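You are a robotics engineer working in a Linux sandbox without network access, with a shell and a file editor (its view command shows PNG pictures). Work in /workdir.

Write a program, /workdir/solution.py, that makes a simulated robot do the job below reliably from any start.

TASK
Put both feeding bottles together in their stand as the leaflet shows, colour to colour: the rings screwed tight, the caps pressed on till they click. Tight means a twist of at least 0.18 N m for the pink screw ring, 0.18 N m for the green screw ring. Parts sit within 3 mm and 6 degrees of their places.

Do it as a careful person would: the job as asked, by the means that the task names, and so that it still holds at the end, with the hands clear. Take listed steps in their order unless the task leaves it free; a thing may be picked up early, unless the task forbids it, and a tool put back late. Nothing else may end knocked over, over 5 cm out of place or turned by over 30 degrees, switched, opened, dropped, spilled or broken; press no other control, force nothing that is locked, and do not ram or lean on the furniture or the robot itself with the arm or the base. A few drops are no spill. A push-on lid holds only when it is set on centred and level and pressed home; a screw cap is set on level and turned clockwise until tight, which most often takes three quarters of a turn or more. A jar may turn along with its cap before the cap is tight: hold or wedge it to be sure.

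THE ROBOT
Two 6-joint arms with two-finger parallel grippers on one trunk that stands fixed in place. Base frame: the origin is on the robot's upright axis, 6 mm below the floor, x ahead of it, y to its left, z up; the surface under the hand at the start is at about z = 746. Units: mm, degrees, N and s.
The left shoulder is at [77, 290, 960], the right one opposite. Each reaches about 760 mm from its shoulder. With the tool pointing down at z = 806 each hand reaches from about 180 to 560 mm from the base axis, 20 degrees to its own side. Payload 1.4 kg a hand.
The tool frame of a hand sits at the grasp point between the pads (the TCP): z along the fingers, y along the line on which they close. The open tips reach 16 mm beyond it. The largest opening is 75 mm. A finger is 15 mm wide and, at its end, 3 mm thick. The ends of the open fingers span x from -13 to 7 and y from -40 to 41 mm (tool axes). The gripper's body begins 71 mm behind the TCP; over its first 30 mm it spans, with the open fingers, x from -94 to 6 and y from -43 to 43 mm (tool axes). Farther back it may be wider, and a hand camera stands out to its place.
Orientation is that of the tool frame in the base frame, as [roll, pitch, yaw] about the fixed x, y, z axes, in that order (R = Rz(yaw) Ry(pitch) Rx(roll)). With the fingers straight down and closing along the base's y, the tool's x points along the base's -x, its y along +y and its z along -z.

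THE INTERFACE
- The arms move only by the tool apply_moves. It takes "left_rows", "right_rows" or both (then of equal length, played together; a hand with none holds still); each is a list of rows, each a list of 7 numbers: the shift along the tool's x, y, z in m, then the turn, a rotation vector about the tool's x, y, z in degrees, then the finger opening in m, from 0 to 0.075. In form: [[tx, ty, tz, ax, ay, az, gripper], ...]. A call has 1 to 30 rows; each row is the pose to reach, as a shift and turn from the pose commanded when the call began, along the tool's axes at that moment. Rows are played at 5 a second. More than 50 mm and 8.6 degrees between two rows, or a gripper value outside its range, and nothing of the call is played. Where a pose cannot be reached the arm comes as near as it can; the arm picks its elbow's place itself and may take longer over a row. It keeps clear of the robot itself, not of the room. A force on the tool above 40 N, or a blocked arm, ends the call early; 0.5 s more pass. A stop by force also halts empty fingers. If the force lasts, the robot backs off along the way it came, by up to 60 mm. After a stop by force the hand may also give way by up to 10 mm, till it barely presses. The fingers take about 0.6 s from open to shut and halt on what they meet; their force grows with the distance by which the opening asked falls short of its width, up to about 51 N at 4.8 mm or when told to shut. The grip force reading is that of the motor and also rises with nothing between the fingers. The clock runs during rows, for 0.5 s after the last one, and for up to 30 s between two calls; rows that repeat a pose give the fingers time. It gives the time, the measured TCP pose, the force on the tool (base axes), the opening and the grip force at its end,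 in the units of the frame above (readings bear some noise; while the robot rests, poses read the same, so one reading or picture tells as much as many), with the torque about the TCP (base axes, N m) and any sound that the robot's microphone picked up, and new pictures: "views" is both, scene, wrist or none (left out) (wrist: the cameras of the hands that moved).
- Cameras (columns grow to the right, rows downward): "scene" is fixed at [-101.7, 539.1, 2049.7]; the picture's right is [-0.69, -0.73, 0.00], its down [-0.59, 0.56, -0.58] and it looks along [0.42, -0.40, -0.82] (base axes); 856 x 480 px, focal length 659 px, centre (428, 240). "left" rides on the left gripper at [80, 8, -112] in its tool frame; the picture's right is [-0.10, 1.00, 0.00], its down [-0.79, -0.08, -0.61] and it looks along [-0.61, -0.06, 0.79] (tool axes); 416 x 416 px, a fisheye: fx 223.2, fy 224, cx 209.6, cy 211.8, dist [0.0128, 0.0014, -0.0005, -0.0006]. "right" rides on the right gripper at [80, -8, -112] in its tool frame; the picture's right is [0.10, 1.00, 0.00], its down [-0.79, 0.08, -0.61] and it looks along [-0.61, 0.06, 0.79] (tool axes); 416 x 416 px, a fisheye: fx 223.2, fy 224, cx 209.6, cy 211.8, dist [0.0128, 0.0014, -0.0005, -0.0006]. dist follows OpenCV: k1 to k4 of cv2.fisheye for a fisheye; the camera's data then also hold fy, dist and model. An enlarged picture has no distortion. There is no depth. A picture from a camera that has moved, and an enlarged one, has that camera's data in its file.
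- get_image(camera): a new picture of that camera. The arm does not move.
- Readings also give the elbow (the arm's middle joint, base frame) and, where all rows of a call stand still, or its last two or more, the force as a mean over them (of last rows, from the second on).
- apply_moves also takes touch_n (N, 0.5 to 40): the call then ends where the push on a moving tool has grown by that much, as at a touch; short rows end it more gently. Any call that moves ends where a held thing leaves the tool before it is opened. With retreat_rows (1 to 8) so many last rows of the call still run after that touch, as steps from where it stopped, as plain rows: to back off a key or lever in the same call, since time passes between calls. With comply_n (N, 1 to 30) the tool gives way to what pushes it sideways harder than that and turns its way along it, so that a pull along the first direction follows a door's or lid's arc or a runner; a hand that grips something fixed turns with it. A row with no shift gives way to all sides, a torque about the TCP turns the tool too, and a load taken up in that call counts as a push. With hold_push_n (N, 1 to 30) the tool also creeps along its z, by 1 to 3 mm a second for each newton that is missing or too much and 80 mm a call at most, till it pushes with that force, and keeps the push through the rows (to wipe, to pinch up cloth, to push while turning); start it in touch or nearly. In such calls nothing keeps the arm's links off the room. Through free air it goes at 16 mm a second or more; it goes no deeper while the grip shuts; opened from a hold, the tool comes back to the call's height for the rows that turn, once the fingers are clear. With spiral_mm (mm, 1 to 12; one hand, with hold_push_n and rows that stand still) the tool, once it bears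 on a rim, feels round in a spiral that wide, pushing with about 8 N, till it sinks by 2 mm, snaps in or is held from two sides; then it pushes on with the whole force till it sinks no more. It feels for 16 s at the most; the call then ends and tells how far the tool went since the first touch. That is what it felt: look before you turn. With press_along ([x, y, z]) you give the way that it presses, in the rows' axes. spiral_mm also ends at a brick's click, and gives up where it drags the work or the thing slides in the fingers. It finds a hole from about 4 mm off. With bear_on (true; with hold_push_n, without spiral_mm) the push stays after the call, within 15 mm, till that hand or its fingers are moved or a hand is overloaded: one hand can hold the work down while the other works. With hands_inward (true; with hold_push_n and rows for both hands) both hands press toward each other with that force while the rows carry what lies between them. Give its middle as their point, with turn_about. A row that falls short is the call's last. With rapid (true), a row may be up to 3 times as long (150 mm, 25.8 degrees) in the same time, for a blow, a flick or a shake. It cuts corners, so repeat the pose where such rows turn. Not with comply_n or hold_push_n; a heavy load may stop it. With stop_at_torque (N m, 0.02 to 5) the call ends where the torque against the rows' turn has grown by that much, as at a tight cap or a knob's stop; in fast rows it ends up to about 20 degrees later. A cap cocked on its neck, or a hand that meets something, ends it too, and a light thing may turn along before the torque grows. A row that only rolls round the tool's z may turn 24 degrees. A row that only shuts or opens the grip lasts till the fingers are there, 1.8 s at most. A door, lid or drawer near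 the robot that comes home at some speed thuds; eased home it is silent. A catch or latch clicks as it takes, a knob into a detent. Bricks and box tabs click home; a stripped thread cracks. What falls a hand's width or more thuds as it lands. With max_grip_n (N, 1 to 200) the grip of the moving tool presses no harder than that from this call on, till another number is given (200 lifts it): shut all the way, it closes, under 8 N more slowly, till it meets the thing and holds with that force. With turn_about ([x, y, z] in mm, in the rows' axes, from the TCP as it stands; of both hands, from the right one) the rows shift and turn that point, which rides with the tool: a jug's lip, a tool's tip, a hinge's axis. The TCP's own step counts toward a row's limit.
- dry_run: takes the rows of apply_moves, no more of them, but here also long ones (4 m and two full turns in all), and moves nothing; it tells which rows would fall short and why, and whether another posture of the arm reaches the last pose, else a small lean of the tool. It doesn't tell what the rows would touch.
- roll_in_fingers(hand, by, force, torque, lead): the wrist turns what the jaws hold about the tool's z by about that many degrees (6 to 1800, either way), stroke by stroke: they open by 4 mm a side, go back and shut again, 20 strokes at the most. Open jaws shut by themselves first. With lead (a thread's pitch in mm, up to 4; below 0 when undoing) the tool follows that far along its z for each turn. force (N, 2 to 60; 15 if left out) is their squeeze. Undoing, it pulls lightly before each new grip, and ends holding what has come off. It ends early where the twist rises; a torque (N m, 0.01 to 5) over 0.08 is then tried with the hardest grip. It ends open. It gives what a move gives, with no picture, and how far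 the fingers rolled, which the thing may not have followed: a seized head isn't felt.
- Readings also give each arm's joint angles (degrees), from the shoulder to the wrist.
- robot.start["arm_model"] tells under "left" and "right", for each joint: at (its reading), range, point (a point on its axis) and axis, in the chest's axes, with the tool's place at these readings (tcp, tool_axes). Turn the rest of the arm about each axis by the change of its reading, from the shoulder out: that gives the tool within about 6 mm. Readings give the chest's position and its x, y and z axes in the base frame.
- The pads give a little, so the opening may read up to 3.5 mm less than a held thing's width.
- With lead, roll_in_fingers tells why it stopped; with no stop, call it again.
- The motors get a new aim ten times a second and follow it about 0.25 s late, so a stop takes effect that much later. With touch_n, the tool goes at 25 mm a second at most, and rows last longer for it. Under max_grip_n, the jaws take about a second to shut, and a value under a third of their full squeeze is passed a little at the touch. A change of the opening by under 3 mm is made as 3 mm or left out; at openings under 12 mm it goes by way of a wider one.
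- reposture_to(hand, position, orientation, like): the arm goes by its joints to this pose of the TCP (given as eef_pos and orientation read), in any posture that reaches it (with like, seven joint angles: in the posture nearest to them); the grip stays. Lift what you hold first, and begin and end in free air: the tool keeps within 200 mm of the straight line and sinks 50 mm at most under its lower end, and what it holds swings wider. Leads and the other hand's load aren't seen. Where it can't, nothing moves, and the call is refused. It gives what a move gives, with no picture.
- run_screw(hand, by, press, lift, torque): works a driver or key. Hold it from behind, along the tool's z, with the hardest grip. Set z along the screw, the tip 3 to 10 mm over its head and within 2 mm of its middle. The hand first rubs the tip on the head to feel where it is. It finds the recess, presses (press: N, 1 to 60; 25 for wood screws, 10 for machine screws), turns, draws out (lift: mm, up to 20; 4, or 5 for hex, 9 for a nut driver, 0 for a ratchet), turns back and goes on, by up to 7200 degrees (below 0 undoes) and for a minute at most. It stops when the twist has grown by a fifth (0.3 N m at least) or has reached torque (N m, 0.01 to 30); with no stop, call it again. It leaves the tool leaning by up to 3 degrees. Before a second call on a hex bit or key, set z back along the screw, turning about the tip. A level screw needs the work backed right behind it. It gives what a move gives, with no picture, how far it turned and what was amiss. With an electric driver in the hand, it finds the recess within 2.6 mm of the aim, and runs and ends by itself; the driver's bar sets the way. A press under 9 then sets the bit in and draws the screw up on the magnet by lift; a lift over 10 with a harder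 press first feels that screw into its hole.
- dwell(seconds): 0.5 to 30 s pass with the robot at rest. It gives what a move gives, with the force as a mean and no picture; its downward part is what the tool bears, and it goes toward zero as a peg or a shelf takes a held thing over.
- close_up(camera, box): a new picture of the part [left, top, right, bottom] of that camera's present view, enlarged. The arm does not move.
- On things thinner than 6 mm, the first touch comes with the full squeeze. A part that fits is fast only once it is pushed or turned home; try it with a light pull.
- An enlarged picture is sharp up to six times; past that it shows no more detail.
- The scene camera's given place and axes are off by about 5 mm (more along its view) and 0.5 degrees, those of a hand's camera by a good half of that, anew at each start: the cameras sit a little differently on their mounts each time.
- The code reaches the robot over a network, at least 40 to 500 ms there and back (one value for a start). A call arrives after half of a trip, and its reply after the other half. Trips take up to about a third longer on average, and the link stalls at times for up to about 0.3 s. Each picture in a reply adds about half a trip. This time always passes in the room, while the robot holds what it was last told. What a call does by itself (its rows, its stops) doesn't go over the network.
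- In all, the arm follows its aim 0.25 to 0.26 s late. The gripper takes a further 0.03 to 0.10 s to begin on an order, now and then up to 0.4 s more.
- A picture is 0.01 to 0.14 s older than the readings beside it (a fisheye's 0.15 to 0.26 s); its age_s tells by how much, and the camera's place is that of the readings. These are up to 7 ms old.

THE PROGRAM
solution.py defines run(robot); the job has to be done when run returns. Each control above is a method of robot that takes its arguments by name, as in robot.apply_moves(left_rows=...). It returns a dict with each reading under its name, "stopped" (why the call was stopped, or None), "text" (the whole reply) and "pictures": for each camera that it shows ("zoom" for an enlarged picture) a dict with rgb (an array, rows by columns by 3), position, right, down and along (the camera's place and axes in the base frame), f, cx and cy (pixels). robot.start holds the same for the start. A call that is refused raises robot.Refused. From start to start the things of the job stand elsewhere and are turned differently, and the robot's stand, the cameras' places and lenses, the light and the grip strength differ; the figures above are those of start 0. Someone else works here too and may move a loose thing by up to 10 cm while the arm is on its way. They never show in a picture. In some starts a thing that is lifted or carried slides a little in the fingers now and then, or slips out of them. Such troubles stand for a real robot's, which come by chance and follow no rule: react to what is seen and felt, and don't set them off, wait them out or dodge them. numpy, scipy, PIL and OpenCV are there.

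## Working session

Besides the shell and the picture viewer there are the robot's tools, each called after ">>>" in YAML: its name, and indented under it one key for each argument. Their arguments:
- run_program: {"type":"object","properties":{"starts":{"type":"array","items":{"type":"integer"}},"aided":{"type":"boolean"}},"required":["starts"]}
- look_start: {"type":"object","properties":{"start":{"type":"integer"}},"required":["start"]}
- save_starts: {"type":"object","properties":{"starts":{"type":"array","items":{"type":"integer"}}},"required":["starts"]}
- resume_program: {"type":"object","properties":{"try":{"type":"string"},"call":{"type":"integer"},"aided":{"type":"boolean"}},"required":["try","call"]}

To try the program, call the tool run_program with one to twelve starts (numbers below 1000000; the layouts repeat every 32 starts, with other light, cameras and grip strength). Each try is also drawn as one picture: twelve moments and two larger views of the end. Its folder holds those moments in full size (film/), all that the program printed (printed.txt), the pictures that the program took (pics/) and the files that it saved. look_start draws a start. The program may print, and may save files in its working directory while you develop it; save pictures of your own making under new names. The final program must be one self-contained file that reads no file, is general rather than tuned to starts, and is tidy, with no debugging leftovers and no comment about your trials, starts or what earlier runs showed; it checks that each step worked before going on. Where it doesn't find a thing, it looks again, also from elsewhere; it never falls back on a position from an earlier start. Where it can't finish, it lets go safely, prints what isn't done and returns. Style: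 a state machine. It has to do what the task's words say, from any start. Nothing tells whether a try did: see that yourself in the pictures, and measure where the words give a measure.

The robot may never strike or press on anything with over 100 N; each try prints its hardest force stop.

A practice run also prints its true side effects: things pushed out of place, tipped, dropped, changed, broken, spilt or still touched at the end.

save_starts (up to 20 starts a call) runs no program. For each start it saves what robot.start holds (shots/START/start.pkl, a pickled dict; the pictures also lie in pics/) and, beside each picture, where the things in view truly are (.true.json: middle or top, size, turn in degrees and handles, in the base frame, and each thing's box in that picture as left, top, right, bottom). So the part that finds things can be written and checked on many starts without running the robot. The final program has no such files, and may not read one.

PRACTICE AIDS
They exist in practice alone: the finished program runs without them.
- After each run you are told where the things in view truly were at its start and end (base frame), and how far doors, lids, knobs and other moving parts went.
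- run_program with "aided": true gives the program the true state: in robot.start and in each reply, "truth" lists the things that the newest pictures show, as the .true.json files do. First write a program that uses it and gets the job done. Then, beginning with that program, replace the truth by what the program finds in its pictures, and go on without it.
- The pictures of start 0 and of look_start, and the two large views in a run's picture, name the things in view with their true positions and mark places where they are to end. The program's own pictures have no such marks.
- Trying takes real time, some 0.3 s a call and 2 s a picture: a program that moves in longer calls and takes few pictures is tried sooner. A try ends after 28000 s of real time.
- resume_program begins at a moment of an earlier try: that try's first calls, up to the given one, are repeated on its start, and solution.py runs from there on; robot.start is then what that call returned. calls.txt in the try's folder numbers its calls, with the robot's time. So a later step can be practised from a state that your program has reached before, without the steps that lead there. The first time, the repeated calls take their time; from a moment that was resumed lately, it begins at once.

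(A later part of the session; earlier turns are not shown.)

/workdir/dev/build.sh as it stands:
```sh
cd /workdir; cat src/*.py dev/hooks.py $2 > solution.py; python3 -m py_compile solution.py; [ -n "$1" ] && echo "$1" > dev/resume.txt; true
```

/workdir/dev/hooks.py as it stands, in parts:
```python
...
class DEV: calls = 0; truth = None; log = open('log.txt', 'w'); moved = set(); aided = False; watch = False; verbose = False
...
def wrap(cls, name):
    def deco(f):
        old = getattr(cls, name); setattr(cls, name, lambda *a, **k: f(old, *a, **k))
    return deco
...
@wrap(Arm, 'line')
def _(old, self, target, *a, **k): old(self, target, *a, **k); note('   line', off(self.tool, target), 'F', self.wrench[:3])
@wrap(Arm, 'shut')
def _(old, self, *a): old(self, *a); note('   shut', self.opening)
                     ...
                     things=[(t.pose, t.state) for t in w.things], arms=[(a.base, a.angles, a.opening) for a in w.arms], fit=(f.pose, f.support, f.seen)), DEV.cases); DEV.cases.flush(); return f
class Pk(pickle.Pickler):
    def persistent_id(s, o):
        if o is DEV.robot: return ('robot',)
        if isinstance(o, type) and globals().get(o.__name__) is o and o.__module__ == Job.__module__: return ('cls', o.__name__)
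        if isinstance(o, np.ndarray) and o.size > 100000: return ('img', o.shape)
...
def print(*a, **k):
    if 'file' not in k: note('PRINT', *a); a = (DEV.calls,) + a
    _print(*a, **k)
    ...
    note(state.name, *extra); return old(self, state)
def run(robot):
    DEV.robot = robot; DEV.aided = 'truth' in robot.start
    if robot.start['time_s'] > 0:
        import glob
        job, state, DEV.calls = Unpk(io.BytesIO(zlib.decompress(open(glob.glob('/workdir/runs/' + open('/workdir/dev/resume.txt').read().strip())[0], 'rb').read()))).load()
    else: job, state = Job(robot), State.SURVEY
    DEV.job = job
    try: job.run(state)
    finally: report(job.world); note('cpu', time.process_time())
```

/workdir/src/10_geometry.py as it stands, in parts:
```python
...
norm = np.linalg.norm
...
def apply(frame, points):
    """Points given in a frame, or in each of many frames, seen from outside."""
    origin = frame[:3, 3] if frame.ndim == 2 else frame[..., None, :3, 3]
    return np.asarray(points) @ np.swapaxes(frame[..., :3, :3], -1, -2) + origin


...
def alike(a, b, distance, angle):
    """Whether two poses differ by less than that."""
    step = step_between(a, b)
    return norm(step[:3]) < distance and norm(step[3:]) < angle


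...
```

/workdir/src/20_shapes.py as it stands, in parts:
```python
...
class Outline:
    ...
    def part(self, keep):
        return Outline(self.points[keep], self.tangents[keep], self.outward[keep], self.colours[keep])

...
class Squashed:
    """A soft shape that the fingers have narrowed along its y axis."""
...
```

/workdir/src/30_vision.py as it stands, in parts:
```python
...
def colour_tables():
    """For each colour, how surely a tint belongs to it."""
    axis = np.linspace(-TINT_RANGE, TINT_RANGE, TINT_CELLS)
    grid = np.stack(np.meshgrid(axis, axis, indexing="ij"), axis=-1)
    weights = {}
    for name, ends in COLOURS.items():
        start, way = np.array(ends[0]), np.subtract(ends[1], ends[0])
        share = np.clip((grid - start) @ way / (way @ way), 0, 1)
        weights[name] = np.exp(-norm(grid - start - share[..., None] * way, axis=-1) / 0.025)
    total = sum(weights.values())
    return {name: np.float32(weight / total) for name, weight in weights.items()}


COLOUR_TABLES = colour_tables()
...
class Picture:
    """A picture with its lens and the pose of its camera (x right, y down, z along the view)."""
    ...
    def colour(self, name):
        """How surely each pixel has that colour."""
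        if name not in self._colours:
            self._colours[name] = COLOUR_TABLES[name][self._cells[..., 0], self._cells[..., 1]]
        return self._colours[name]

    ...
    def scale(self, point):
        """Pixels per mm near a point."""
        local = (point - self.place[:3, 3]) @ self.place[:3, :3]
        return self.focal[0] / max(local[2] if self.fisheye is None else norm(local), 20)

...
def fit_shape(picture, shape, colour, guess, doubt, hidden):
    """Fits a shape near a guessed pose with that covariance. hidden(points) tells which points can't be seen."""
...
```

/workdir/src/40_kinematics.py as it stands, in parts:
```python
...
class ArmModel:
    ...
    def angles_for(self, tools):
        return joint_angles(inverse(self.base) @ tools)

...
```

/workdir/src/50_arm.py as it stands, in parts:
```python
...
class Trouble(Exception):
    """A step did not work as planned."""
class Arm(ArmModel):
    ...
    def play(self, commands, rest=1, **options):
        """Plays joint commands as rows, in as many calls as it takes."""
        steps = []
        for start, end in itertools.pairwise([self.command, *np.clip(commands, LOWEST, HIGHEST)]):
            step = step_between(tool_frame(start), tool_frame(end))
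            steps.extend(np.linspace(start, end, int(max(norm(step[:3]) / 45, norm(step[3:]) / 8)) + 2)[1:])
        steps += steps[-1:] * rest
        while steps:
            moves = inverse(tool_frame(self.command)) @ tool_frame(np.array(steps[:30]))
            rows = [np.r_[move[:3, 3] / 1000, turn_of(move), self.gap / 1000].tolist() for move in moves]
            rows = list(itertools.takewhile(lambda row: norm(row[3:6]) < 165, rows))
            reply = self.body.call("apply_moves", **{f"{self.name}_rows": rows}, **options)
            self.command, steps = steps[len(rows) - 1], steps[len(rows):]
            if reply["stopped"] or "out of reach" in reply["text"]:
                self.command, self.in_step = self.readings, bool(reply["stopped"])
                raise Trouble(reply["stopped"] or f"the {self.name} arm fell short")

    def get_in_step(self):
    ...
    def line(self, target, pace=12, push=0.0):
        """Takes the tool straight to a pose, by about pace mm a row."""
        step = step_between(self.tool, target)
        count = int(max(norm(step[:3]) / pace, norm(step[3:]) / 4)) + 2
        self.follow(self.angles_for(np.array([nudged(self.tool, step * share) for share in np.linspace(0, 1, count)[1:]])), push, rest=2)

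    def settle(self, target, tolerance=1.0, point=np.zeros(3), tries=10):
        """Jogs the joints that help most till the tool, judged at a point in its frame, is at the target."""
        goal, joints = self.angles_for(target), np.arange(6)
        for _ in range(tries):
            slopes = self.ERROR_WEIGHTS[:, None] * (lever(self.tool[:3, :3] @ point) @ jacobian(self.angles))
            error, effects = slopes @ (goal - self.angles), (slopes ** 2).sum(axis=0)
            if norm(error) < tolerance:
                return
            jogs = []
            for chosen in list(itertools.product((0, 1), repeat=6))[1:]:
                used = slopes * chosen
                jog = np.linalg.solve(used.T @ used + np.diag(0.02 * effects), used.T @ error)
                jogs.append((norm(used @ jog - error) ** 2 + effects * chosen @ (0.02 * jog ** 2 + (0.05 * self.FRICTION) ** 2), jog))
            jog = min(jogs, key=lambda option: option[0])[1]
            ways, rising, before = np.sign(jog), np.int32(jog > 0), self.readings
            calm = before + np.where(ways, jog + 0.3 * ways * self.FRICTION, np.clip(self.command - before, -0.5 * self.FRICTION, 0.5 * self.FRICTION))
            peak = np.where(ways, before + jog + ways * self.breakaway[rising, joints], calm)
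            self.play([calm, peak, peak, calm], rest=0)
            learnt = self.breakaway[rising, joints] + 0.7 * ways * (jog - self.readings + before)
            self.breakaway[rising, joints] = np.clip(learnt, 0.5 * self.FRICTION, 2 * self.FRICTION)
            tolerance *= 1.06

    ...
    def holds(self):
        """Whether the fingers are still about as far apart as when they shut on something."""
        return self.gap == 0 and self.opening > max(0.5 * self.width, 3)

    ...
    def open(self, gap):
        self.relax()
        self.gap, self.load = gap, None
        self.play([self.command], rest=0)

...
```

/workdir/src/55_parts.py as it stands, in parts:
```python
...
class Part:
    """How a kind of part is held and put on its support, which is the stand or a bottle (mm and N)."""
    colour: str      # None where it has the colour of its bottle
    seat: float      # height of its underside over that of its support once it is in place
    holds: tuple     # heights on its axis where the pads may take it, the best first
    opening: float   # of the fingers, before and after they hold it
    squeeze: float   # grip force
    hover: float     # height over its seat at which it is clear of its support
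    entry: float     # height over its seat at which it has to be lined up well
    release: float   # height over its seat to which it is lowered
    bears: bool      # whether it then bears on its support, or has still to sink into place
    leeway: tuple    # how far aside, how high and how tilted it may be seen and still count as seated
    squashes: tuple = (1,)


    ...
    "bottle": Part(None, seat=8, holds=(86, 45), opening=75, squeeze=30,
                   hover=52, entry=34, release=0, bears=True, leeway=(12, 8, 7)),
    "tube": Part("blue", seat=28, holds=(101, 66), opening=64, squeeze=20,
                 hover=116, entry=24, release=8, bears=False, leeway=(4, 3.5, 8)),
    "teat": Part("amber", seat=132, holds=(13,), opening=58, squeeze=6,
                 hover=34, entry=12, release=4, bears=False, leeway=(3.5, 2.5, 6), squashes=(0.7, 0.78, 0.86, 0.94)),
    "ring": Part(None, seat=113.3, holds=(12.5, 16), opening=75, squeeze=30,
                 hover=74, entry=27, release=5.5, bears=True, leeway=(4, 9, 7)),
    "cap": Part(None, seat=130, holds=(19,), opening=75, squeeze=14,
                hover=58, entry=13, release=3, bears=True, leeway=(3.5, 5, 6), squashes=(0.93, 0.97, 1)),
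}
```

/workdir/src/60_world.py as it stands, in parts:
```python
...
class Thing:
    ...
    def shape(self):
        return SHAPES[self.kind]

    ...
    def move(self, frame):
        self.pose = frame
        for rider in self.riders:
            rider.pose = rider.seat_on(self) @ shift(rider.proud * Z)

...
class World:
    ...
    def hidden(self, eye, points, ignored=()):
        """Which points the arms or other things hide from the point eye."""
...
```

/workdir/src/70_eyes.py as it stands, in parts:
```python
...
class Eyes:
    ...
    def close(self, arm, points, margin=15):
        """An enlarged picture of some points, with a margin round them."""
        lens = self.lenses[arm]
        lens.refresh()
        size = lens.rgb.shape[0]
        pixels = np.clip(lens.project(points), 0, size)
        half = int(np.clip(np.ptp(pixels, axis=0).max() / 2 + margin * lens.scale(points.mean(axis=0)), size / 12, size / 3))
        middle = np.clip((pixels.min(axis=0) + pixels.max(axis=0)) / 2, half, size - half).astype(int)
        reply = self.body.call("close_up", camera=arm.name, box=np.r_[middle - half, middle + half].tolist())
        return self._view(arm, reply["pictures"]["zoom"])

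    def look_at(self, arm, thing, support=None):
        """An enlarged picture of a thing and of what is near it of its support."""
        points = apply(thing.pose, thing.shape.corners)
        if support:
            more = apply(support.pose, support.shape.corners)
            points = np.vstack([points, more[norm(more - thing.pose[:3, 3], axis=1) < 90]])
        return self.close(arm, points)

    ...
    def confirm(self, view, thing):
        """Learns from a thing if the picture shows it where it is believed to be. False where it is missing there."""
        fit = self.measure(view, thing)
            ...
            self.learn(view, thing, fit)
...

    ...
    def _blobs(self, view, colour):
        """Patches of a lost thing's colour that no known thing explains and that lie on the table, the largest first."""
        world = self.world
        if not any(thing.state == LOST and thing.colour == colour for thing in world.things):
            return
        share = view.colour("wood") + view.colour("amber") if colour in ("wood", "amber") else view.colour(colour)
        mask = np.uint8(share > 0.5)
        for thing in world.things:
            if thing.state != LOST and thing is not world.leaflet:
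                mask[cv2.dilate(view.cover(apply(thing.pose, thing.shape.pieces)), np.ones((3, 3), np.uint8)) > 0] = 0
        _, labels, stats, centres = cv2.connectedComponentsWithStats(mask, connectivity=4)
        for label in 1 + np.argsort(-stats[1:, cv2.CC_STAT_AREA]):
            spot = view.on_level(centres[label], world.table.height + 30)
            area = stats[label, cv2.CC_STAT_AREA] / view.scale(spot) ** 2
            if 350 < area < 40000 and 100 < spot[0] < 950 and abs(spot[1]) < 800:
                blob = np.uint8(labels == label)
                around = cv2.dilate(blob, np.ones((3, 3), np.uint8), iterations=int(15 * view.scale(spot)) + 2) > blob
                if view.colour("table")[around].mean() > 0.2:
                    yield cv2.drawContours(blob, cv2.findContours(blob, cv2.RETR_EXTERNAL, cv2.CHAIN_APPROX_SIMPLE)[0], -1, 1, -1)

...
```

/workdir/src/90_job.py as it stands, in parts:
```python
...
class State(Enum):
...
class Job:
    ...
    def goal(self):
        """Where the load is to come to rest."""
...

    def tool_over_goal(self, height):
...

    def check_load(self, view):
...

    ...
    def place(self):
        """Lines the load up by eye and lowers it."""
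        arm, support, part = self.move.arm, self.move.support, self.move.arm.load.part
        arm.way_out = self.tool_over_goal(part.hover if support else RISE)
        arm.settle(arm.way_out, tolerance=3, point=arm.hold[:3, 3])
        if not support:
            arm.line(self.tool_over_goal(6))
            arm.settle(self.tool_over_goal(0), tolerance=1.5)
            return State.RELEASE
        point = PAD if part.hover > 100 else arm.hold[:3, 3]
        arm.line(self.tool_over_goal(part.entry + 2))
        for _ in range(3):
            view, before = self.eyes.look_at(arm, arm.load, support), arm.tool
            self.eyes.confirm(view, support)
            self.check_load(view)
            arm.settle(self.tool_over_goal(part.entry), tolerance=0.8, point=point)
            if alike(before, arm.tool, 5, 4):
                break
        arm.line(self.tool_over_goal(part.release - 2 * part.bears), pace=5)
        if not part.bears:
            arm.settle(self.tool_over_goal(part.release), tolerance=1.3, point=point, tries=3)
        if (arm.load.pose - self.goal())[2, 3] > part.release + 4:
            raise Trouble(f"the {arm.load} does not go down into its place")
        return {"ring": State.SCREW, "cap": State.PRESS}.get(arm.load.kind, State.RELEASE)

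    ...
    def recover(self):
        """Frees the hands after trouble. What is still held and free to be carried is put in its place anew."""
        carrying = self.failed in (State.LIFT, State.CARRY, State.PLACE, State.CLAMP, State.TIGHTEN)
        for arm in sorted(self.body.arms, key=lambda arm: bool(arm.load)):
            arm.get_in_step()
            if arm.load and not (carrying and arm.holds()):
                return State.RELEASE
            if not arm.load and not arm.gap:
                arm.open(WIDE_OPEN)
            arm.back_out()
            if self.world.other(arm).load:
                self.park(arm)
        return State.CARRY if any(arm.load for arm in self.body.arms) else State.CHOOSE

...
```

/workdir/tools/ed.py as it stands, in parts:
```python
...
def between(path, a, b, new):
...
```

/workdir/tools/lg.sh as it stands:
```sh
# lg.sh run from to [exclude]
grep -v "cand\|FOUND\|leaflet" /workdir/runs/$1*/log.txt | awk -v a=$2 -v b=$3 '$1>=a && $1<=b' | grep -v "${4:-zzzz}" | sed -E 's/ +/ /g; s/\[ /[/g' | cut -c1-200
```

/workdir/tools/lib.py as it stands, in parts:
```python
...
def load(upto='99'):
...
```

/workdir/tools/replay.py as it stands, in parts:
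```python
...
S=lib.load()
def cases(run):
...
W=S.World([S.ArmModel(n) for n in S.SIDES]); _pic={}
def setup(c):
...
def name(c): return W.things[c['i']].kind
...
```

```bash
cd /workdir && export OMP_NUM_THREADS=1 OPENBLAS_NUM_THREADS=1; python3 - <<'E'
import sys; sys.path.insert(0,'tools'); from replay import *
import replay
A=S.COLOUR_TABLES['amber'].copy()
for c in cases('026'):
    if name(c)!='teat' or c['why'][0]=='_fit_new' or c['n']>175: continue
    if c['share'] not in (None,1,0.78): continue
    p,t=setup(c); sc=p.scale(S.apply(c['guess'],t.shape.middle)); out=[]
    if c['fit'][2]<.3: continue
    for w in (0,.3,.5,1):
        S.COLOUR_TABLES['amber']=A+w*S.COLOUR_TABLES['wood']
        k=min(1,2.8/sc); n=int(416*k); k=n/416
        shot=dict(c['shot'],rgb=cv2.resize(np.uint8(p.rgb),(n,n),interpolation=cv2.INTER_AREA)); 
        for key in ('f','cx','cy','fy'):
            if key in shot: shot[key]=shot[key]*k
        q=S.Picture(shot,c['place'],c['tint']); shape=S.Squashed(t.shape,c['share']) if c['share'] else t.shape
        f=S.fit_shape(q,shape,t.colour,c['guess'],c['doubt'],lambda pts:W.hidden(q.place[:3,3],pts,[t]))
        out.append(f"{f.support:.2f} {(S.apply(f.pose,t.shape.middle)-S.apply(c['guess'],t.shape.middle)).round(1)}")
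    print(c['n'],t,c['why'][0],f'{sc:.1f}',*out)
E
```

```text
99 amber teat measure 0.6 1.00 [1.3 0.5 0.7] 1.00 [1.3 0.5 0.7] 1.00 [1.3 0.5 0.7] 1.00 [1.3 0.5 0.7]
107 amber teat measure 0.5 1.00 [-0.1  1.  -0.4] 1.00 [-0.1  1.  -0.4] 1.00 [-0.1  1.  -0.4] 1.00 [-0.1  1.  -0.4]
107 amber teat measure 0.3 0.98 [0.4 0.  0.1] 0.99 [0.4 0.  0.1] 1.00 [0.4 0.  0.1] 1.00 [0.4 0.  0.1]
120 amber teat measure 1.2 0.98 [0.4 0.1 0. ] 0.98 [0.4 0.1 0. ] 0.98 [0.4 0.1 0. ] 0.98 [0.4 0.1 0. ]
122 amber teat measure 5.2 0.90 [-1.1  1.1  0.1] 0.97 [-1.1  1.1  0.1] 0.97 [-1.1  1.1  0.1] 0.97 [-1.1  1.1  0.1]
130 amber teat measure 0.4 1.00 [ 0.9 -0.2  0.4] 1.00 [ 0.9 -0.2  0.4] 1.00 [ 0.9 -0.2  0.4] 1.00 [ 0.9 -0.2  0.4]
130 amber teat find_in_hand 1.6 0.96 [-0.1 -0.5 -1.2] 0.95 [-0.1 -0.5 -1.2] 0.95 [-0.1 -0.5 -1.2] 0.96 [-0.1 -0.5 -1.2]
132 amber teat find_in_hand 2.8 0.88 [ 0.9 -0.1 -0.7] 0.88 [ 0.9 -0.1 -0.7] 0.88 [ 1.  -0.1 -0.7] 0.87 [ 1.  -0.1 -0.7]
146 amber teat find_at 2.9 0.97 [-0.5  0.2  1.1] 1.00 [-0.5  0.2  1.1] 1.00 [-0.5  0.2  1.1] 1.00 [-0.5  0.2  1.1]
146 amber teat find_at 2.9 0.97 [-0.5  0.2  1.2] 1.00 [-0.5  0.2  1.2] 1.00 [-0.5  0.2  1.2] 1.00 [-0.5  0.2  1.2]
149 amber teat measure 1.3 1.00 [ 2.9 -0.2 -0.1] 0.99 [ 2.9 -0.2 -0.1] 1.00 [ 2.9 -0.2 -0.1] 1.00 [ 2.9 -0.2 -0. ]
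152 amber teat measure 5.2 0.77 [-0.6  2.1  1.9] 0.87 [-0.7  2.2  2.1] 0.93 [-0.7  2.2  2.1] 0.93 [-0.7  2.2  2.1]
160 amber teat measure 1.3 1.00 [ 2.2 -1.7 -0.2] 1.00 [ 2.2 -1.8 -0.2] 1.00 [ 2.2 -1.7 -0.1] 1.00 [ 2.2 -1.7 -0.2]
163 amber teat measure 5.2 0.78 [-0.3  2.2  1.7] 0.89 [-0.4  2.4  1.7] 0.95 [-0.3  2.4  1.7] 0.95 [-0.3  2.4  1.7]
169 amber teat measure 1.4 1.00 [ 1.5 -0.1 -0. ] 1.00 [ 1.5 -0.1 -0. ] 1.00 [ 1.5 -0.1 -0. ] 1.00 [ 1.4 -0.1 -0. ]
172 amber teat measure 5.2 0.75 [0.  1.6 1. ] 0.80 [-0.2  2.   1.3] 0.91 [-0.3  2.3  1.4] 0.91 [-0.3  2.3  1.4]
```

```bash
cd /workdir && python3 - <<'E'
import sys; sys.path.insert(0,'tools'); from ed import *
sub(30,'''    total = sum(weights.values())
    return {''','''    total = sum(weights.values())
    weights["amber"] += weights["wood"] / 2  # where it gleams, amber is as pale as wood
    return {''')
sub(70,'''view.colour("wood") + view.colour("amber") if''','''view.colour("wood") / 2 + view.colour("amber") if''')
sub(70,'''        half = int(np.clip(np.ptp(pixels, axis=0).max() / 2 + margin * lens.scale(points.mean(axis=0)), size / 12, size / 3))
''','''        scale = lens.scale(points.mean(axis=0))
        half = int(np.clip(max(np.ptp(pixels, axis=0).max() / 2 + margin * scale, 70 * scale), size / 12, size / 3))
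''')
sub(55,'hover=34, entry=12','hover=38, entry=16')
sub('/workdir/dev/hooks.py','def run(robot):\n','Job.MOST_SETBACKS = 3\ndef run(robot):\n')
E
bash dev/build.sh '026*/st/0146_CHOOSE'
```

```text
(no output)
```

>>> resume_program:
  try: "026_start30"
  call: 146
  aided: true

```text
start 30: the program ran to its end; ended at 1107 s after 410 calls; force stops 0; side effects: none; picture: runs/027_start30/film.png
truly, at the start (base frame, mm): beech bottle stand middle [332.0, 134.0, 756.0], turned 124.0 degrees; pink feeding bottle middle [320.0, -94.0, 801.0], turned -8.0 degrees; blue vent tube middle [254.0, 327.0, 751.0], turned 158.0 degrees; amber teat middle [355.0, -305.0, 758.0], turned 147.0 degrees; green feeding bottle middle [509.0, 107.0, 801.0], turned 26.0 degrees; blue vent tube middle [388.0, 302.0, 750.0], turned -140.0 degrees; amber teat middle [539.0, 187.0, 758.0], turned -138.0 degrees; pink screw ring middle [542.0, 1.0, 750.0], turned 170.0 degrees; pink teat cap middle [491.0, -104.0, 763.0], turned -71.0 degrees; green screw ring middle [411.0, -90.0, 750.0], turned -112.0 degrees; green teat cap middle [533.0, -201.0, 763.0], turned 117.0 degrees; white draining block middle [501.0, 364.0, 756.0], turned -91.0 degrees
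truly, at the end (base frame, mm): beech bottle stand middle [333.0, 133.0, 756.0], turned 123.0 degrees; pink feeding bottle middle [362.0, 90.0, 809.0], turned 18.0 degrees; blue vent tube middle [363.0, 90.0, 830.0], turned 86.0 degrees; amber teat middle [304.0, 177.0, 898.0], turned 74.0 degrees; green feeding bottle middle [304.0, 177.0, 809.0], turned 127.0 degrees; blue vent tube middle [304.0, 177.0, 830.0], turned 151.0 degrees; amber teat middle [364.0, 90.0, 898.0], turned -160.0 degrees; pink screw ring middle [374.0, -81.0, 750.0], turned -123.0 degrees; pink teat cap middle [491.0, -104.0, 763.0], turned -71.0 degrees; green screw ring middle [304.0, 177.0, 872.0], turned -121.0 degrees; green teat cap middle [533.0, -201.0, 763.0], turned 117.0 degrees; white draining block middle [501.0, 364.0, 756.0], turned -91.0 degrees
154 pick: the fingers shut to 31.8 mm on the amber teat
163 lift: stopped in row 4 (right hand): the held thing left the tool; the commanded pose is now the measured one
166 check: the amber teat does not sit in its place
248 place: the green ring does not go down into its place
442 place: the pink ring does not go down into its place
444 carry: the pink ring or its place has shifted
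468 place: the pink ring does not go down into its place
533 place: the pink ring does not go down into its place
556 Not done: the ring step of the pink bottle, the cap step of the pink bottle, the cap step of the green bottle
```

```bash
cd /workdir; bash tools/lg.sh 027 146 275
```

```text
146 CHOOSE
146 PICK right amber teat to green bottle cost 3 alpha 30 h 13 [9. 23. 46. -75. -29. -78.] 
150 settle [-5. -0. -2.7 0.7 0.9 -0.1] -> [2.2 1.2 2.6 0.8 -0.6 -0. ] 1
151 line [-2.6 -0.4 -1.4 0.3 0.6 -0.2] F [0.7 -1.5 3.3]
152 saw r amber teat 0.88 1.00 s4 [355.6 -304.4 758.6] err [0.6 0.6 0.6] tilt 0/0
153 settle [-2.6 -1.6 -0.7 0.3 0.8 -0.2] -> [-0.4 -0.9 -0.5 0.2 -0. -0.4] 1
154 shut 31.8
154 PRINT pick: the fingers shut to 31.8 mm on the amber teat
154 RECOVER
157 line [-1.9 0.2 -1.5 0. 0.3 -0.2] F [-0.3 -0.3 -4.5]
157 CHOOSE
157 PICK right amber teat to green bottle cost 3 alpha 30 h 13 [9. 23. 46. -74. -29. -78.] 
158 settle [-3. 1.5 -1.5 0.1 0.3 -0.2] -> [-3. 1.5 -1.5 0.1 0.3 -0.2] 0
159 line [-5.1 0.5 -2.2 -0.1 1. 0.3] F [-1.4 1.6 3. ]
160 saw r amber teat 0.87 1.00 s1 [356.1 -306.2 758.6] err [1.1 0.8 0.6] tilt 0/0
161 settle [-4.7 -0. -0.3 -0. 1. 0.3] -> [-0. -0. 0.1 -0. -0.3 -0.1] 1
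162 shut 29.6
162 LIFT
163 !! apply_moves ['stopped in row 4 (right hand): the held thing left the tool; the commanded pose is now the measured one']
163 PRINT lift: stopped in row 4 (right hand): the held thing left the tool; the commanded pose is now the measured one
163 RECOVER
163 RELEASE
165 line [-0.7 0.1 0.1 -0. -0. -0. ] F [0.8 0.8 -4.5]
165 CHECK
166 miss green bottle 0.00 0.00
166 find_at False amber teat ['0.00 0.00', '0.00 0.00'] [54.4 -485. -108.4 0. 0.4 166.2]
166 LOST amber teat
166 PRINT check: the amber teat does not sit in its place
166 RECOVER
166 CHOOSE
166 SEARCH
169 saw r amber teat 1.00 1.00 s2 [355.3 -306.8 758.7] err [0.3 0.2 0.7] tilt 0/0
169 CHOOSE
169 PICK right amber teat to green bottle cost 4 alpha 40 h 13 [15. 25. 47. -75. -39. -84.] 
172 settle [-4.4 -0.8 -2.9 0.3 0.9 0.1] -> [1.1 -0.3 0.5 0.3 -0.7 0.1] 1
173 line [-2. -1.4 -0.5 0.1 0.2 -0.1] F [0.7 -0.8 4.6]
174 saw r amber teat 0.80 1.00 s1 [356.4 -306.8 758.6] err [1.4 0.2 0.6] tilt 0/0
175 settle [-1.5 -1.4 1.5 0.1 0.2 -0.1] -> [-0.5 -0.6 -0.3 0.2 0. -0. ] 1
176 shut 30.0
176 LIFT
177 line [-0.5 -0.2 0.4 -0. 0.1 -0. ] F [-0.7 -0.1 -5.5]
177 CARRY
179 in hand True amber teat 0.99 0.86 2 [0.3 -0.3 -0.6 0.4 1.5 0.4] err [-1.8 -2.2 0.6] tilt 2/1
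179 PLACE
180 settle [5.7 -2.5 -2.8 -1.7 0.7 -1.3] -> [-0.4 0.6 -3.3 -1.5 1. -0.6] 1
181 line [-1. -2.4 -7.6 -1. 0.4 -0.1] F [3.7 9.1 0.2]
182 saw r green bottle 0.90 1.00 s18 [300.9 176.4 809.6] err [-1.1 -0.6 0.6] tilt 0/0
182 in hand True amber teat 0.97 0.87 2 [0.7 -0.1 -0.5 -0.3 -5.5 -0.2] err [0.5 -1.9 -0.3] tilt 4/6
192 settle [-3.3 -2.5 -6.1 3.6 -2.7 0.4] -> [-0.1 -0.5 -0.6 2.7 -1.6 0.3] 10
193 saw r green bottle 0.88 1.00 s3 [300.7 176.3 809.6] err [-1.3 -0.7 0.6] tilt 0/0
193 in hand True amber teat 0.99 0.87 2 [-0.1 0.5 -0.2 0.3 -0.9 0.4] err [-1.2 -2. 0.2] tilt 4/4
203 settle [0.2 -0.4 -0.5 3.4 -2.3 -0.3] -> [-0. 0.1 0.1 2.5 -1.3 0.1] 10
204 line [-0.9 -1.2 -1. -0.1 0. 0. ] F [-4.7 -9.4 -1. ]
206 settle [-0.9 -1.2 -1. -0.1 0. 0. ] -> [-0.5 -1.1 -0.7 -0.1 -0.1 0.2] 2
206 RELEASE
208 line [-0.3 -0.8 -12.4 -1.1 0.4 0. ] F [-2.9 -3.8 -3.8]
208 CHECK
209 saw r green bottle 0.85 1.00 s0 [300.4 176.1 809.5] err [-1.6 -0.9 0.5] tilt 0/0
209 saw r amber teat 0.99 0.97 s0 [300.4 175.4 898.4] err [-1.6 -1.6 0.4] tilt 0/0
209 find_at True amber teat ['0.99 0.97', '0.99 0.97'] [0. -0.9 -0.1 0.6 -0.2 0. ]
209 CHOOSE
209 PICK left green ring to green bottle cost 6 alpha 30 h 12 [-49. 55. -11. -70. 14. 26.] 
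218 settle [5.5 -0.4 3.7 -1. 0.6 0.6] -> [3.8 -1.4 3.4 -0.5 0.5 -0.5] 4
219 line [3.1 -4.4 3.4 -1. 0.4 -0.2] F [1.5 0.3 3.6]
220 saw l green ring 0.96 1.00 s1 [411.3 -90. 750.1] err [0.3 -0. 0.1] tilt 0/0
230 settle [3.2 -5. 5.9 -1.1 0.4 -0.2] -> [1.6 -3.1 2.6 0.1 0.9 0.2] 10
231 shut 47.7
231 LIFT
232 line [2.7 -2.6 -9.2 0.2 0.1 0.1] F [0.5 -1.2 -5.4]
232 CARRY
234 in hand True green ring 0.82 0.83 0 [-0.6 -0.3 1.2 0.2 -0.2 -0.1] err [0.7 -0.7 -1.6] tilt 1/2
234 PLACE
235 settle [1.2 1. -9.7 -0.4 1.3 -0.1] -> [1.6 2. -1.2 -1.1 0.2 -0.9] 1
236 line [3.8 1. -5.4 -0.5 1. 0.3] F [0.5 1.5 2.9]
237 saw l green bottle 0.87 1.00 s5 [301.8 176.9 809.3] err [-0.2 -0.1 0.3] tilt 0/0
237 in hand True green ring 0.78 0.73 0 [-0.1 0.3 -0.2 -0.2 -0.2 0.1] err [0. 0.8 -0.3] tilt 1/2
247 settle [3.4 -0.1 -3.6 -0.4 1.2 0.3] -> [1.9 1.8 -0.4 -0.6 0.5 0.5] 10
248 line [5.1 0.3 15.2 0.1 -0.3 0. ] F [0.9 -2.9 21.6]
248 PRINT place: the green ring does not go down into its place
248 RECOVER
249 line [5.3 -1.2 -4.3 -0.7 -0.3 -0. ] F [0.8 -0.6 -4. ]
249 CARRY
250 in hand True green ring 0.73 0.84 0 [0.1 -0.5 -0.3 -0.4 0.1 0.2] err [0.7 0.2 -0.7] tilt 1/1
250 PLACE
251 settle [5.5 -3.4 -4.1 -0.6 0.3 -0.2] -> [2.2 -0.7 0.1 -0.6 0.3 -1. ] 1
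252 line [2.3 -0.4 -5.3 -0.4 0.7 -0.5] F [-0.4 -0.3 4.1]
253 saw l green bottle 0.88 1.00 s1 [301.5 176.7 809.5] err [-0.5 -0.3 0.5] tilt 0/0
253 in hand True green ring 0.76 0.74 0 [-0.2 -0.4 -0.4 0.2 0. -0.1] err [0.4 0.7 -0.5] tilt 1/1
263 settle [2.1 -0. -3.1 -0.4 0.6 -0.5] -> [1.6 0.3 -0.6 -0.7 0.2 0. ] 10
264 line [2.7 -0.7 0.9 -0.3 0.7 0.1] F [-0.2 -1.4 9.4]
264 SCREW
265 follow [0.6 -0.4 -3.1 0.2 1.2 0.5] lead [-0. 2.1 2. 4.8 -0.1 -1. ] W [-6.9 0.4 14.2 0.7 -2.9 1.8]
265 RELEASE
268 line [5.3 -1.7 -5.9 -0.4 -0.2 0.2] F [1.1 -2.3 -4.3]
268 CHECK
269 saw l green bottle 0.85 1.00 s1 [302.8 176.5 809.5] err [-0.2 -0.5 0.5] tilt 0/0
269 saw l green ring 0.98 0.83 s0 [303.3 176.2 875.8] err [0.3 -0.8 -0.2] tilt 1/0
269 find_at True green ring ['0.98 0.83', '0.99 0.83'] [0.5 -0.4 4.2 -0.6 -0. 0.1]
269 CHOOSE
269 PICK left green ring to green bottle cost 6 alpha 20 h 12 [-29. 5. 31. -39. 20. 82.] turned 91 proud 4.2
272 settle [4.9 -0.7 -5.6 -1.5 0.6 0.2] -> [1.7 0.9 -0.7 -1.5 0.5 -0.5] 1
273 line [0.9 -1.9 -4.3 -0.7 1. -0.1] F [1.9 0.8 3.7]
274 saw l green ring 1.00 0.81 s0 [302.6 176.3 875.9] err [-0.4 -0.7 -0.1] tilt 0/0
```

```bash
cd /workdir && sed -n '150,168p' runs/027*/calls.txt | cut -c1-260; bash tools/lg.sh 027 275 445 "saw\|settle\| line"
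```

```text
150 305.8 s apply_moves
151 308.3 s apply_moves
152 308.7 s close_up
153 310.5 s apply_moves
154 313.2 s apply_moves
155 314.5 s apply_moves
156 315.9 s apply_moves
157 318.4 s apply_moves
158 319.0 s get_image
159 321.5 s apply_moves
160 321.8 s close_up
161 323.7 s apply_moves
162 326.6 s apply_moves
163 329.2 s apply_moves
164 330.8 s apply_moves
165 333.2 s apply_moves
166 333.6 s close_up
167 338.6 s apply_moves
168 338.9 s get_image
279 shut 48.1
279 SCREW
281 follow [1.2 -0.2 -1.7 0.2 1.2 0.6] lead [-0.4 1.8 1.8 -0.4 2.1 -0.9] W [-5.6 1.2 11.5 -0.8 -2.8 0.7]
281 RELEASE
284 CHECK
285 find_at True green ring ['0.94 0.83', '0.92 0.82'] [-0.2 -0.4 2.5 -1. 1.3 -0.1]
285 CHOOSE
285 PICK left green ring to green bottle cost 6 alpha 30 h 12 [-35. 6. 32. -38. 30. 89.] turned 275 proud 2.5
302 shut 47.7
302 SCREW
304 follow [3. -1.1 -2. -0.2 0.8 0.7] lead [-0.9 1.9 1.5 -0.8 3.9 -1. ] W [-4.5 2.7 10.7 -1.1 -3. 1.3]
304 RELEASE
307 CHECK
308 find_at True green ring ['0.97 0.80', '0.92 0.80'] [-0.2 -0.5 1.2 -0.5 1. 0.7]
308 CHOOSE
308 PICK left green ring to green bottle cost 6 alpha 25 h 13 [-32. 5. 32. -39. 25. 85.] turned 454 proud 1.2
324 shut 47.7
324 SCREW
326 follow [1.6 0.5 -1.8 0.3 1.6 0.9] lead [-0.5 1.5 2.1 -0.7 2.9 -1.2] W [-5.5 1.1 15.3 -1.6 -3.7 1.4]
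326 RELEASE
329 CHECK
330 find_at True green ring ['0.94 0.80', '0.91 0.81'] [-0.2 -0.4 0.5 -1.2 0.8 -0.2]
330 CHOOSE
330 PICK left green ring to green bottle cost 6 alpha 25 h 13 [-32. 5. 32. -39. 25. 85.] turned 625 proud 0.5
347 shut 48.1
347 SCREW
349 follow [1.1 0.3 -2.2 0.3 1.2 0.9] lead [-0.5 1.9 1.6 -0.1 2.8 -1.3] W [-5.1 2.4 13.7 -1.2 -3.1 1.9]
349 RELEASE
353 CHECK
354 find_at True green ring ['0.97 0.80', '0.91 0.80'] [-0.1 -0.4 0.5 -1. 0.6 -0.2]
354 CHOOSE
354 PICK left green ring to green bottle cost 2 alpha 40 h 12 [-10. -5. 48. -61. -36. -60.] turned 796 proud 0.5
365 shut 47.7
365 LIFT
366 CLAMP
369 in hand True green bottle 0.95 1.00 0 [0.1 -0.3 -0.1 -0.2 -0.2 0.1] err [0.5 -0.1 -0. ] tilt 33/33
376 shut 49.6
376 TIGHTEN
377 follow [2.1 -0.4 -5.4 -1.1 1.1 1.7] lead [-0.4 -2.8 2.7 -2.2 0.1 -2.5] W [12.1 -6.6 4.9 0.7 2. 2.9] [-1.3 -0.9 -0.1 0.8 -1.4 -1.1] [0.3 0.6 0.1 -0.6 1.3 -0.5]
378 follow [3.1 -0.6 -6.4 -1.4 1.3 2.9] lead [-0.5 -3.4 3.2 -2.8 1.1 -4. ] W [13.7 -7.3 4.2 -0.3 4.5 6. ] [-0.2 -0.5 0.5 0.6 -2.7 -4.1] [0.3 0.7 0.1 -0.6 1.7 -0.7]
382 follow [0.7 -3.1 -9.4 -0.6 0.8 -0.6] lead [-0.1 -2.3 0.9 1.3 1.1 0.8] W [11.2 4.3 -2.3 -0.8 -0.8 -1. ] [-12. 5.4 -5. 0.2 -1. 1. ] [-0.2 -0.3 0.3 0. 0.4 -0.1]
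383 follow [1.6 1. 0.6 0.2 -0.5 0.4] lead [-0.4 -1.4 1. 1.2 -1.1 -0.7] W [6. -4.2 3.7 -0.3 -1.7 0.8] [-12.1 5.3 -5.8 0.4 -0.9 0.6] [-0.2 -0.3 0.3 0. 0.4 -0.1]
383 CARRY
386 in hand True green bottle 0.93 1.00 0 [0.7 0.4 -0.6 -0. 0.7 -0. ] err [-0.1 0.1 -0.3] tilt 1/1
386 PLACE
389 in hand True green bottle 0.94 1.00 0 [-0.4 -0.2 -0.3 -0.1 0.2 0.1] err [-1. -0.2 0.6] tilt 1/2
400 RELEASE
403 CHECK
404 find_at True green bottle ['0.88 1.00', '0.89 1.00'] [-0.2 0.8 0.5 -0.3 0. 0. ]
404 CHOOSE
404 PICK left pink ring to pink bottle cost 7 alpha 30 h 12 [-29. 65. -30. -62. -10. -18.] 
422 shut 44.8
422 LIFT
423 CARRY
425 in hand True pink ring 0.93 0.98 0 [1.7 -0.3 0.4 -0.5 -0.1 0.2] err [0.2 -0.7 -0.9] tilt 1/1
425 PLACE
431 in hand True pink ring 0.83 0.90 0 [-0.3 0.2 -0.5 0.3 -0.2 -0.1] err [-0.4 -0.8 -0.2] tilt 1/1
442 PRINT place: the pink ring does not go down into its place
442 RECOVER
443 CARRY
444 in hand True pink ring 0.90 0.94 1 [1.8 -0.1 3.5 0. 28.2 -0.5] err [-0.4 -0.9 -0.8] tilt 29/29
444 PRINT carry: the pink ring or its place has shifted
444 RECOVER
444 CARRY
```

```bash
cd /workdir && python3 - <<'E'
import sys; sys.path.insert(0,'tools'); from ed import *
sub(50,'''            if reply["stopped"] or "out of reach" in reply["text"]:
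                self.command, self.in_step = self.readings, bool(reply["stopped"])
                raise Trouble(reply["stopped"] or f"the {self.name} arm fell short")
''','''            if reply["stopped"]:
                for arm in self.body.arms:
                    arm.command = arm.readings
                raise Trouble(reply["stopped"])
            if "out of reach" in reply["text"]:
                self.command, self.in_step = self.readings, False
                raise Trouble(f"the {self.name} arm fell short")
''')
sub(50,'''        goal, joints = self.angles_for(target), np.arange(6)
''','''        goal, joints, misses = self.angles_for(target), np.arange(6), []
''')
sub(50,'''            if norm(error) < tolerance:
                return
''','''            misses.append(norm(error))
            if misses[-1] < tolerance or (len(misses) > 4 and np.ptp(misses[-4:]) < 0.1 * misses[-1]):
                return
''')
sub(55,'''    entry: float     # height over its seat at which it has to be lined up well
''','''    entry: float     # height over its seat at which it would strike its support unless it is lined up well
''')
sub(55,'hover=52, entry=34','hover=52, entry=29')
sub(55,'hover=116, entry=24','hover=116, entry=18')
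sub(55,'hover=38, entry=16','hover=38, entry=9')
sub(55,'holds=(13,)','holds=(16,)')
sub(55,'hover=74, entry=27','hover=74, entry=21.5')
sub(55,'hover=58, entry=13','hover=58, entry=7')
between(90,'''        arm.line(self.tool_over_goal(part.entry + 2))''','''        if (arm.load.pose - self.goal())''','''        arm.line(self.tool_over_goal(part.entry + 11))
        for _ in range(3):
            view, before = self.eyes.look_at(arm, arm.load, support), arm.tool
            self.eyes.confirm(view, support)
            self.check_load(view)
            arm.settle(self.tool_over_goal(part.entry + 3.5), tolerance=0.8, point=point)
            if alike(before, arm.tool, 14, 4):
                break
        arm.settle(self.tool_over_goal(max(part.entry - 5, part.release)), tolerance=1.3, point=point, tries=2)
        if part.bears:
            arm.line(self.tool_over_goal(part.release - 2), pace=5)
        else:
            arm.settle(self.tool_over_goal(part.release), tolerance=1.3, point=point, tries=3)
''')
sub(90,'''            if arm.load and not (carrying and arm.holds()):
                return State.RELEASE
''','''            if arm.load and not (carrying and arm.holds()):
                self.move.support = None if carrying else self.move.support
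                return State.RELEASE
''')
sub('/workdir/dev/hooks.py','class Pk(','''DEV.moves = open('moves.pkl', 'wb')
@wrap(Arm, 'play')
def _(old, self, commands, *a, **k):
    fr = sys._getframe(); names = []
    while fr: names.append(fr.f_code.co_name); fr = fr.f_back
    d = dict(arm=self.name, why=[n for n in names if n not in ('_', '<lambda>')][:3], c0=self.command, r0=self.readings, commands=np.array(commands), t0=self.reply['time_s'], breakaway=self.breakaway.copy())
    old(self, commands, *a, **k)
    pickle.dump(dict(d, n=DEV.calls, c1=self.command, r1=self.readings, wrench=self.wrench, opening=self.opening, t1=self.reply['time_s'], load=self.load and self.load.kind), DEV.moves); DEV.moves.flush()
class Pk(''')
sub('/workdir/dev/hooks.py',"'F', self.wrench[:3])\n@wrap(Arm, 'shut')","'F', self.wrench[:3], self.opening)\n@wrap(Arm, 'shut')")
E
bash dev/build.sh
```

```text
(no output)
```

>>> run_program:
  starts: [4,7,15]
  aided: true

```text
start 4: the program ran to its end; ended at 892 s after 423 calls; force stops 0; side effects: none; picture: runs/028_start4/film.png
truly, at the start (base frame, mm): beech bottle stand middle [553.0, -49.0, 768.0], turned -93.0 degrees; pink feeding bottle middle [326.0, 3.0, 813.0], turned -142.0 degrees; blue vent tube middle [367.0, 361.0, 762.0], turned -149.0 degrees; amber teat middle [459.0, 90.0, 770.0], turned -152.0 degrees; green feeding bottle middle [471.0, 192.0, 813.0], turned 109.0 degrees; blue vent tube middle [587.0, 132.0, 762.0], turned -67.0 degrees; amber teat middle [635.0, 291.0, 770.0], turned 156.0 degrees; pink screw ring middle [347.0, 161.0, 762.0], turned -128.0 degrees; pink teat cap middle [375.0, -164.0, 775.0], turned 167.0 degrees; green screw ring middle [620.0, -217.0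, 762.0], turned 25.0 degrees; green teat cap middle [477.0, -273.0, 775.0], turned 177.0 degrees; white draining block middle [543.0, 357.0, 768.0], turned -92.0 degrees
truly, at the end (base frame, mm): beech bottle stand middle [553.0, -50.0, 768.0], turned -93.0 degrees; pink feeding bottle middle [556.0, 3.0, 821.0], turned 172.0 degrees; blue vent tube middle [556.0, 4.0, 842.0], turned 57.0 degrees; amber teat middle [549.0, -101.0, 910.0], turned 119.0 degrees; green feeding bottle middle [549.0, -101.0, 821.0], turned 30.0 degrees; blue vent tube middle [549.0, -101.0, 842.0], turned 70.0 degrees; amber teat middle [556.0, 3.0, 910.0], turned 124.0 degrees; pink screw ring middle [556.0, 3.0, 886.0], turned 42.0 degrees; pink teat cap middle [375.0, -164.0, 775.0], turned 167.0 degrees; green screw ring middle [549.0, -101.0, 883.0], turned 114.0 degrees; green teat cap middle [477.0, -273.0, 775.0], turned 177.0 degrees; white draining block middle [543.0, 357.0, 768.0], turned -92.0 degrees
362 check: the pink ring does not sit in its place
376 carry: the pink ring or its place has shifted
376 carry: the pink ring cannot be put down as it is held
417 check: the pink ring does not sit in its place
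423 Not done: the ring step of the pink bottle, the cap step of the pink bottle, the cap step of the green bottle

start 7: the program ran to its end; ended at 550 s after 280 calls; force stops 0; side effects: none; picture: runs/028_start7/film.png
truly, at the start (base frame, mm): beech bottle stand middle [453.0, 24.0, 758.0], turned 111.0 degrees; pink feeding bottle middle [439.0, -378.0, 803.0], turned -124.0 degrees; blue vent tube middle [556.0, 202.0, 752.0], turned 1.0 degrees; amber teat middle [514.0, -185.0, 760.0], turned 10.0 degrees; green feeding bottle middle [378.0, 303.0, 803.0], turned 113.0 degrees; blue vent tube middle [359.0, 191.0, 752.0], turned 47.0 degrees; amber teat middle [575.0, 48.0, 760.0], turned -119.0 degrees; pink screw ring middle [423.0, 421.0, 752.0], turned 122.0 degrees; pink teat cap middle [433.0, -132.0, 765.0], turned -169.0 degrees; green screw ring middle [632.0, -15.0, 752.0], turned -61.0 degrees; green teat cap middle [597.0, -375.0, 765.0], turned 131.0 degrees; white draining block middle [525.0, 328.0, 758.0], turned -77.0 degrees
truly, at the end (base frame, mm): beech bottle stand middle [453.0, 24.0, 758.0], turned 111.0 degrees; pink feeding bottle middle [471.0, -25.0, 811.0], turned -104.0 degrees; blue vent tube middle [471.0, -25.0, 832.0], turned 114.0 degrees; amber teat middle [472.0, -25.0, 900.0], turned 59.0 degrees; green feeding bottle middle [434.0, 73.0, 811.0], turned 64.0 degrees; blue vent tube middle [433.0, 73.0, 832.0], turned 111.0 degrees; amber teat middle [432.0, 72.0, 900.0], turned -117.0 degrees; pink screw ring middle [423.0, 421.0, 752.0], turned 122.0 degrees; pink teat cap middle [433.0, -132.0, 765.0], turned -169.0 degrees; green screw ring middle [589.0, 124.0, 752.0],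 turned -43.0 degrees; green teat cap middle [597.0, -375.0, 765.0], turned 131.0 degrees; white draining block middle [525.0, 328.0, 758.0], turned -77.0 degrees
226 place: the green ring does not go down into its place
231 place: the green ring is not in the hand as it should be
245 place: the green ring does not go down into its place
271 place: the green ring is not in the hand as it should be
280 Not done: the ring step of the pink bottle, the ring step of the green bottle, the cap step of the pink bottle, the cap step of the green bottle

start 15: the program ran to its end; ended at 1012 s after 558 calls; force stops 0; side effects: none; picture: runs/028_start15/film.png
truly, at the start (base frame, mm): beech bottle stand middle [436.0, 1.0, 757.0], turned -83.0 degrees; pink feeding bottle middle [604.0, -166.0, 802.0], turned 75.0 degrees; blue vent tube middle [395.0, 283.0, 751.0], turned -159.0 degrees; amber teat middle [337.0, -11.0, 759.0], turned -175.0 degrees; green feeding bottle middle [572.0, 196.0, 802.0], turned 8.0 degrees; blue vent tube middle [370.0, 179.0, 751.0], turned -95.0 degrees; amber teat middle [533.0, 104.0, 759.0], turned -77.0 degrees; pink screw ring middle [277.0, 318.0, 751.0], turned 145.0 degrees; pink teat cap middle [518.0, -268.0, 764.0], turned 85.0 degrees; green screw ring middle [449.0, -185.0, 751.0], turned -64.0 degrees; green teat cap middle [562.0, -20.0, 764.0], turned 132.0 degrees; white draining block middle [504.0, 311.0, 757.0], turned -86.0 degrees
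truly, at the end (base frame, mm): beech bottle stand middle [434.0, 0.0, 757.0], turned -84.0 degrees; pink feeding bottle middle [428.0, 51.0, 810.0], turned -2.0 degrees; blue vent tube middle [439.0, -51.0, 831.0], turned 42.0 degrees; amber teat middle [428.0, 51.0, 899.0], turned 106.0 degrees; green feeding bottle middle [439.0, -51.0, 810.0], turned -89.0 degrees; blue vent tube middle [428.0, 51.0, 831.0], turned -28.0 degrees; amber teat middle [439.0, -51.0, 899.0], turned 75.0 degrees; pink screw ring middle [428.0, 51.0, 872.0], turned 163.0 degrees; pink teat cap middle [428.0, 51.0, 902.0], turned 82.0 degrees; green screw ring middle [439.0, -51.0, 873.0], turned 102.0 degrees; green teat cap middle [507.0, -202.0, 764.0], turned 106.0 degrees; white draining block middle [504.0, 311.0, 757.0], turned -86.0 degrees
511 place: the green cap is not in the hand as it should be
516 place: the green cap is not in the hand as it should be
520 place: the green cap is not in the hand as it should be
549 place: the green cap is not in the hand as it should be
558 Not done: the cap step of the green bottle
```

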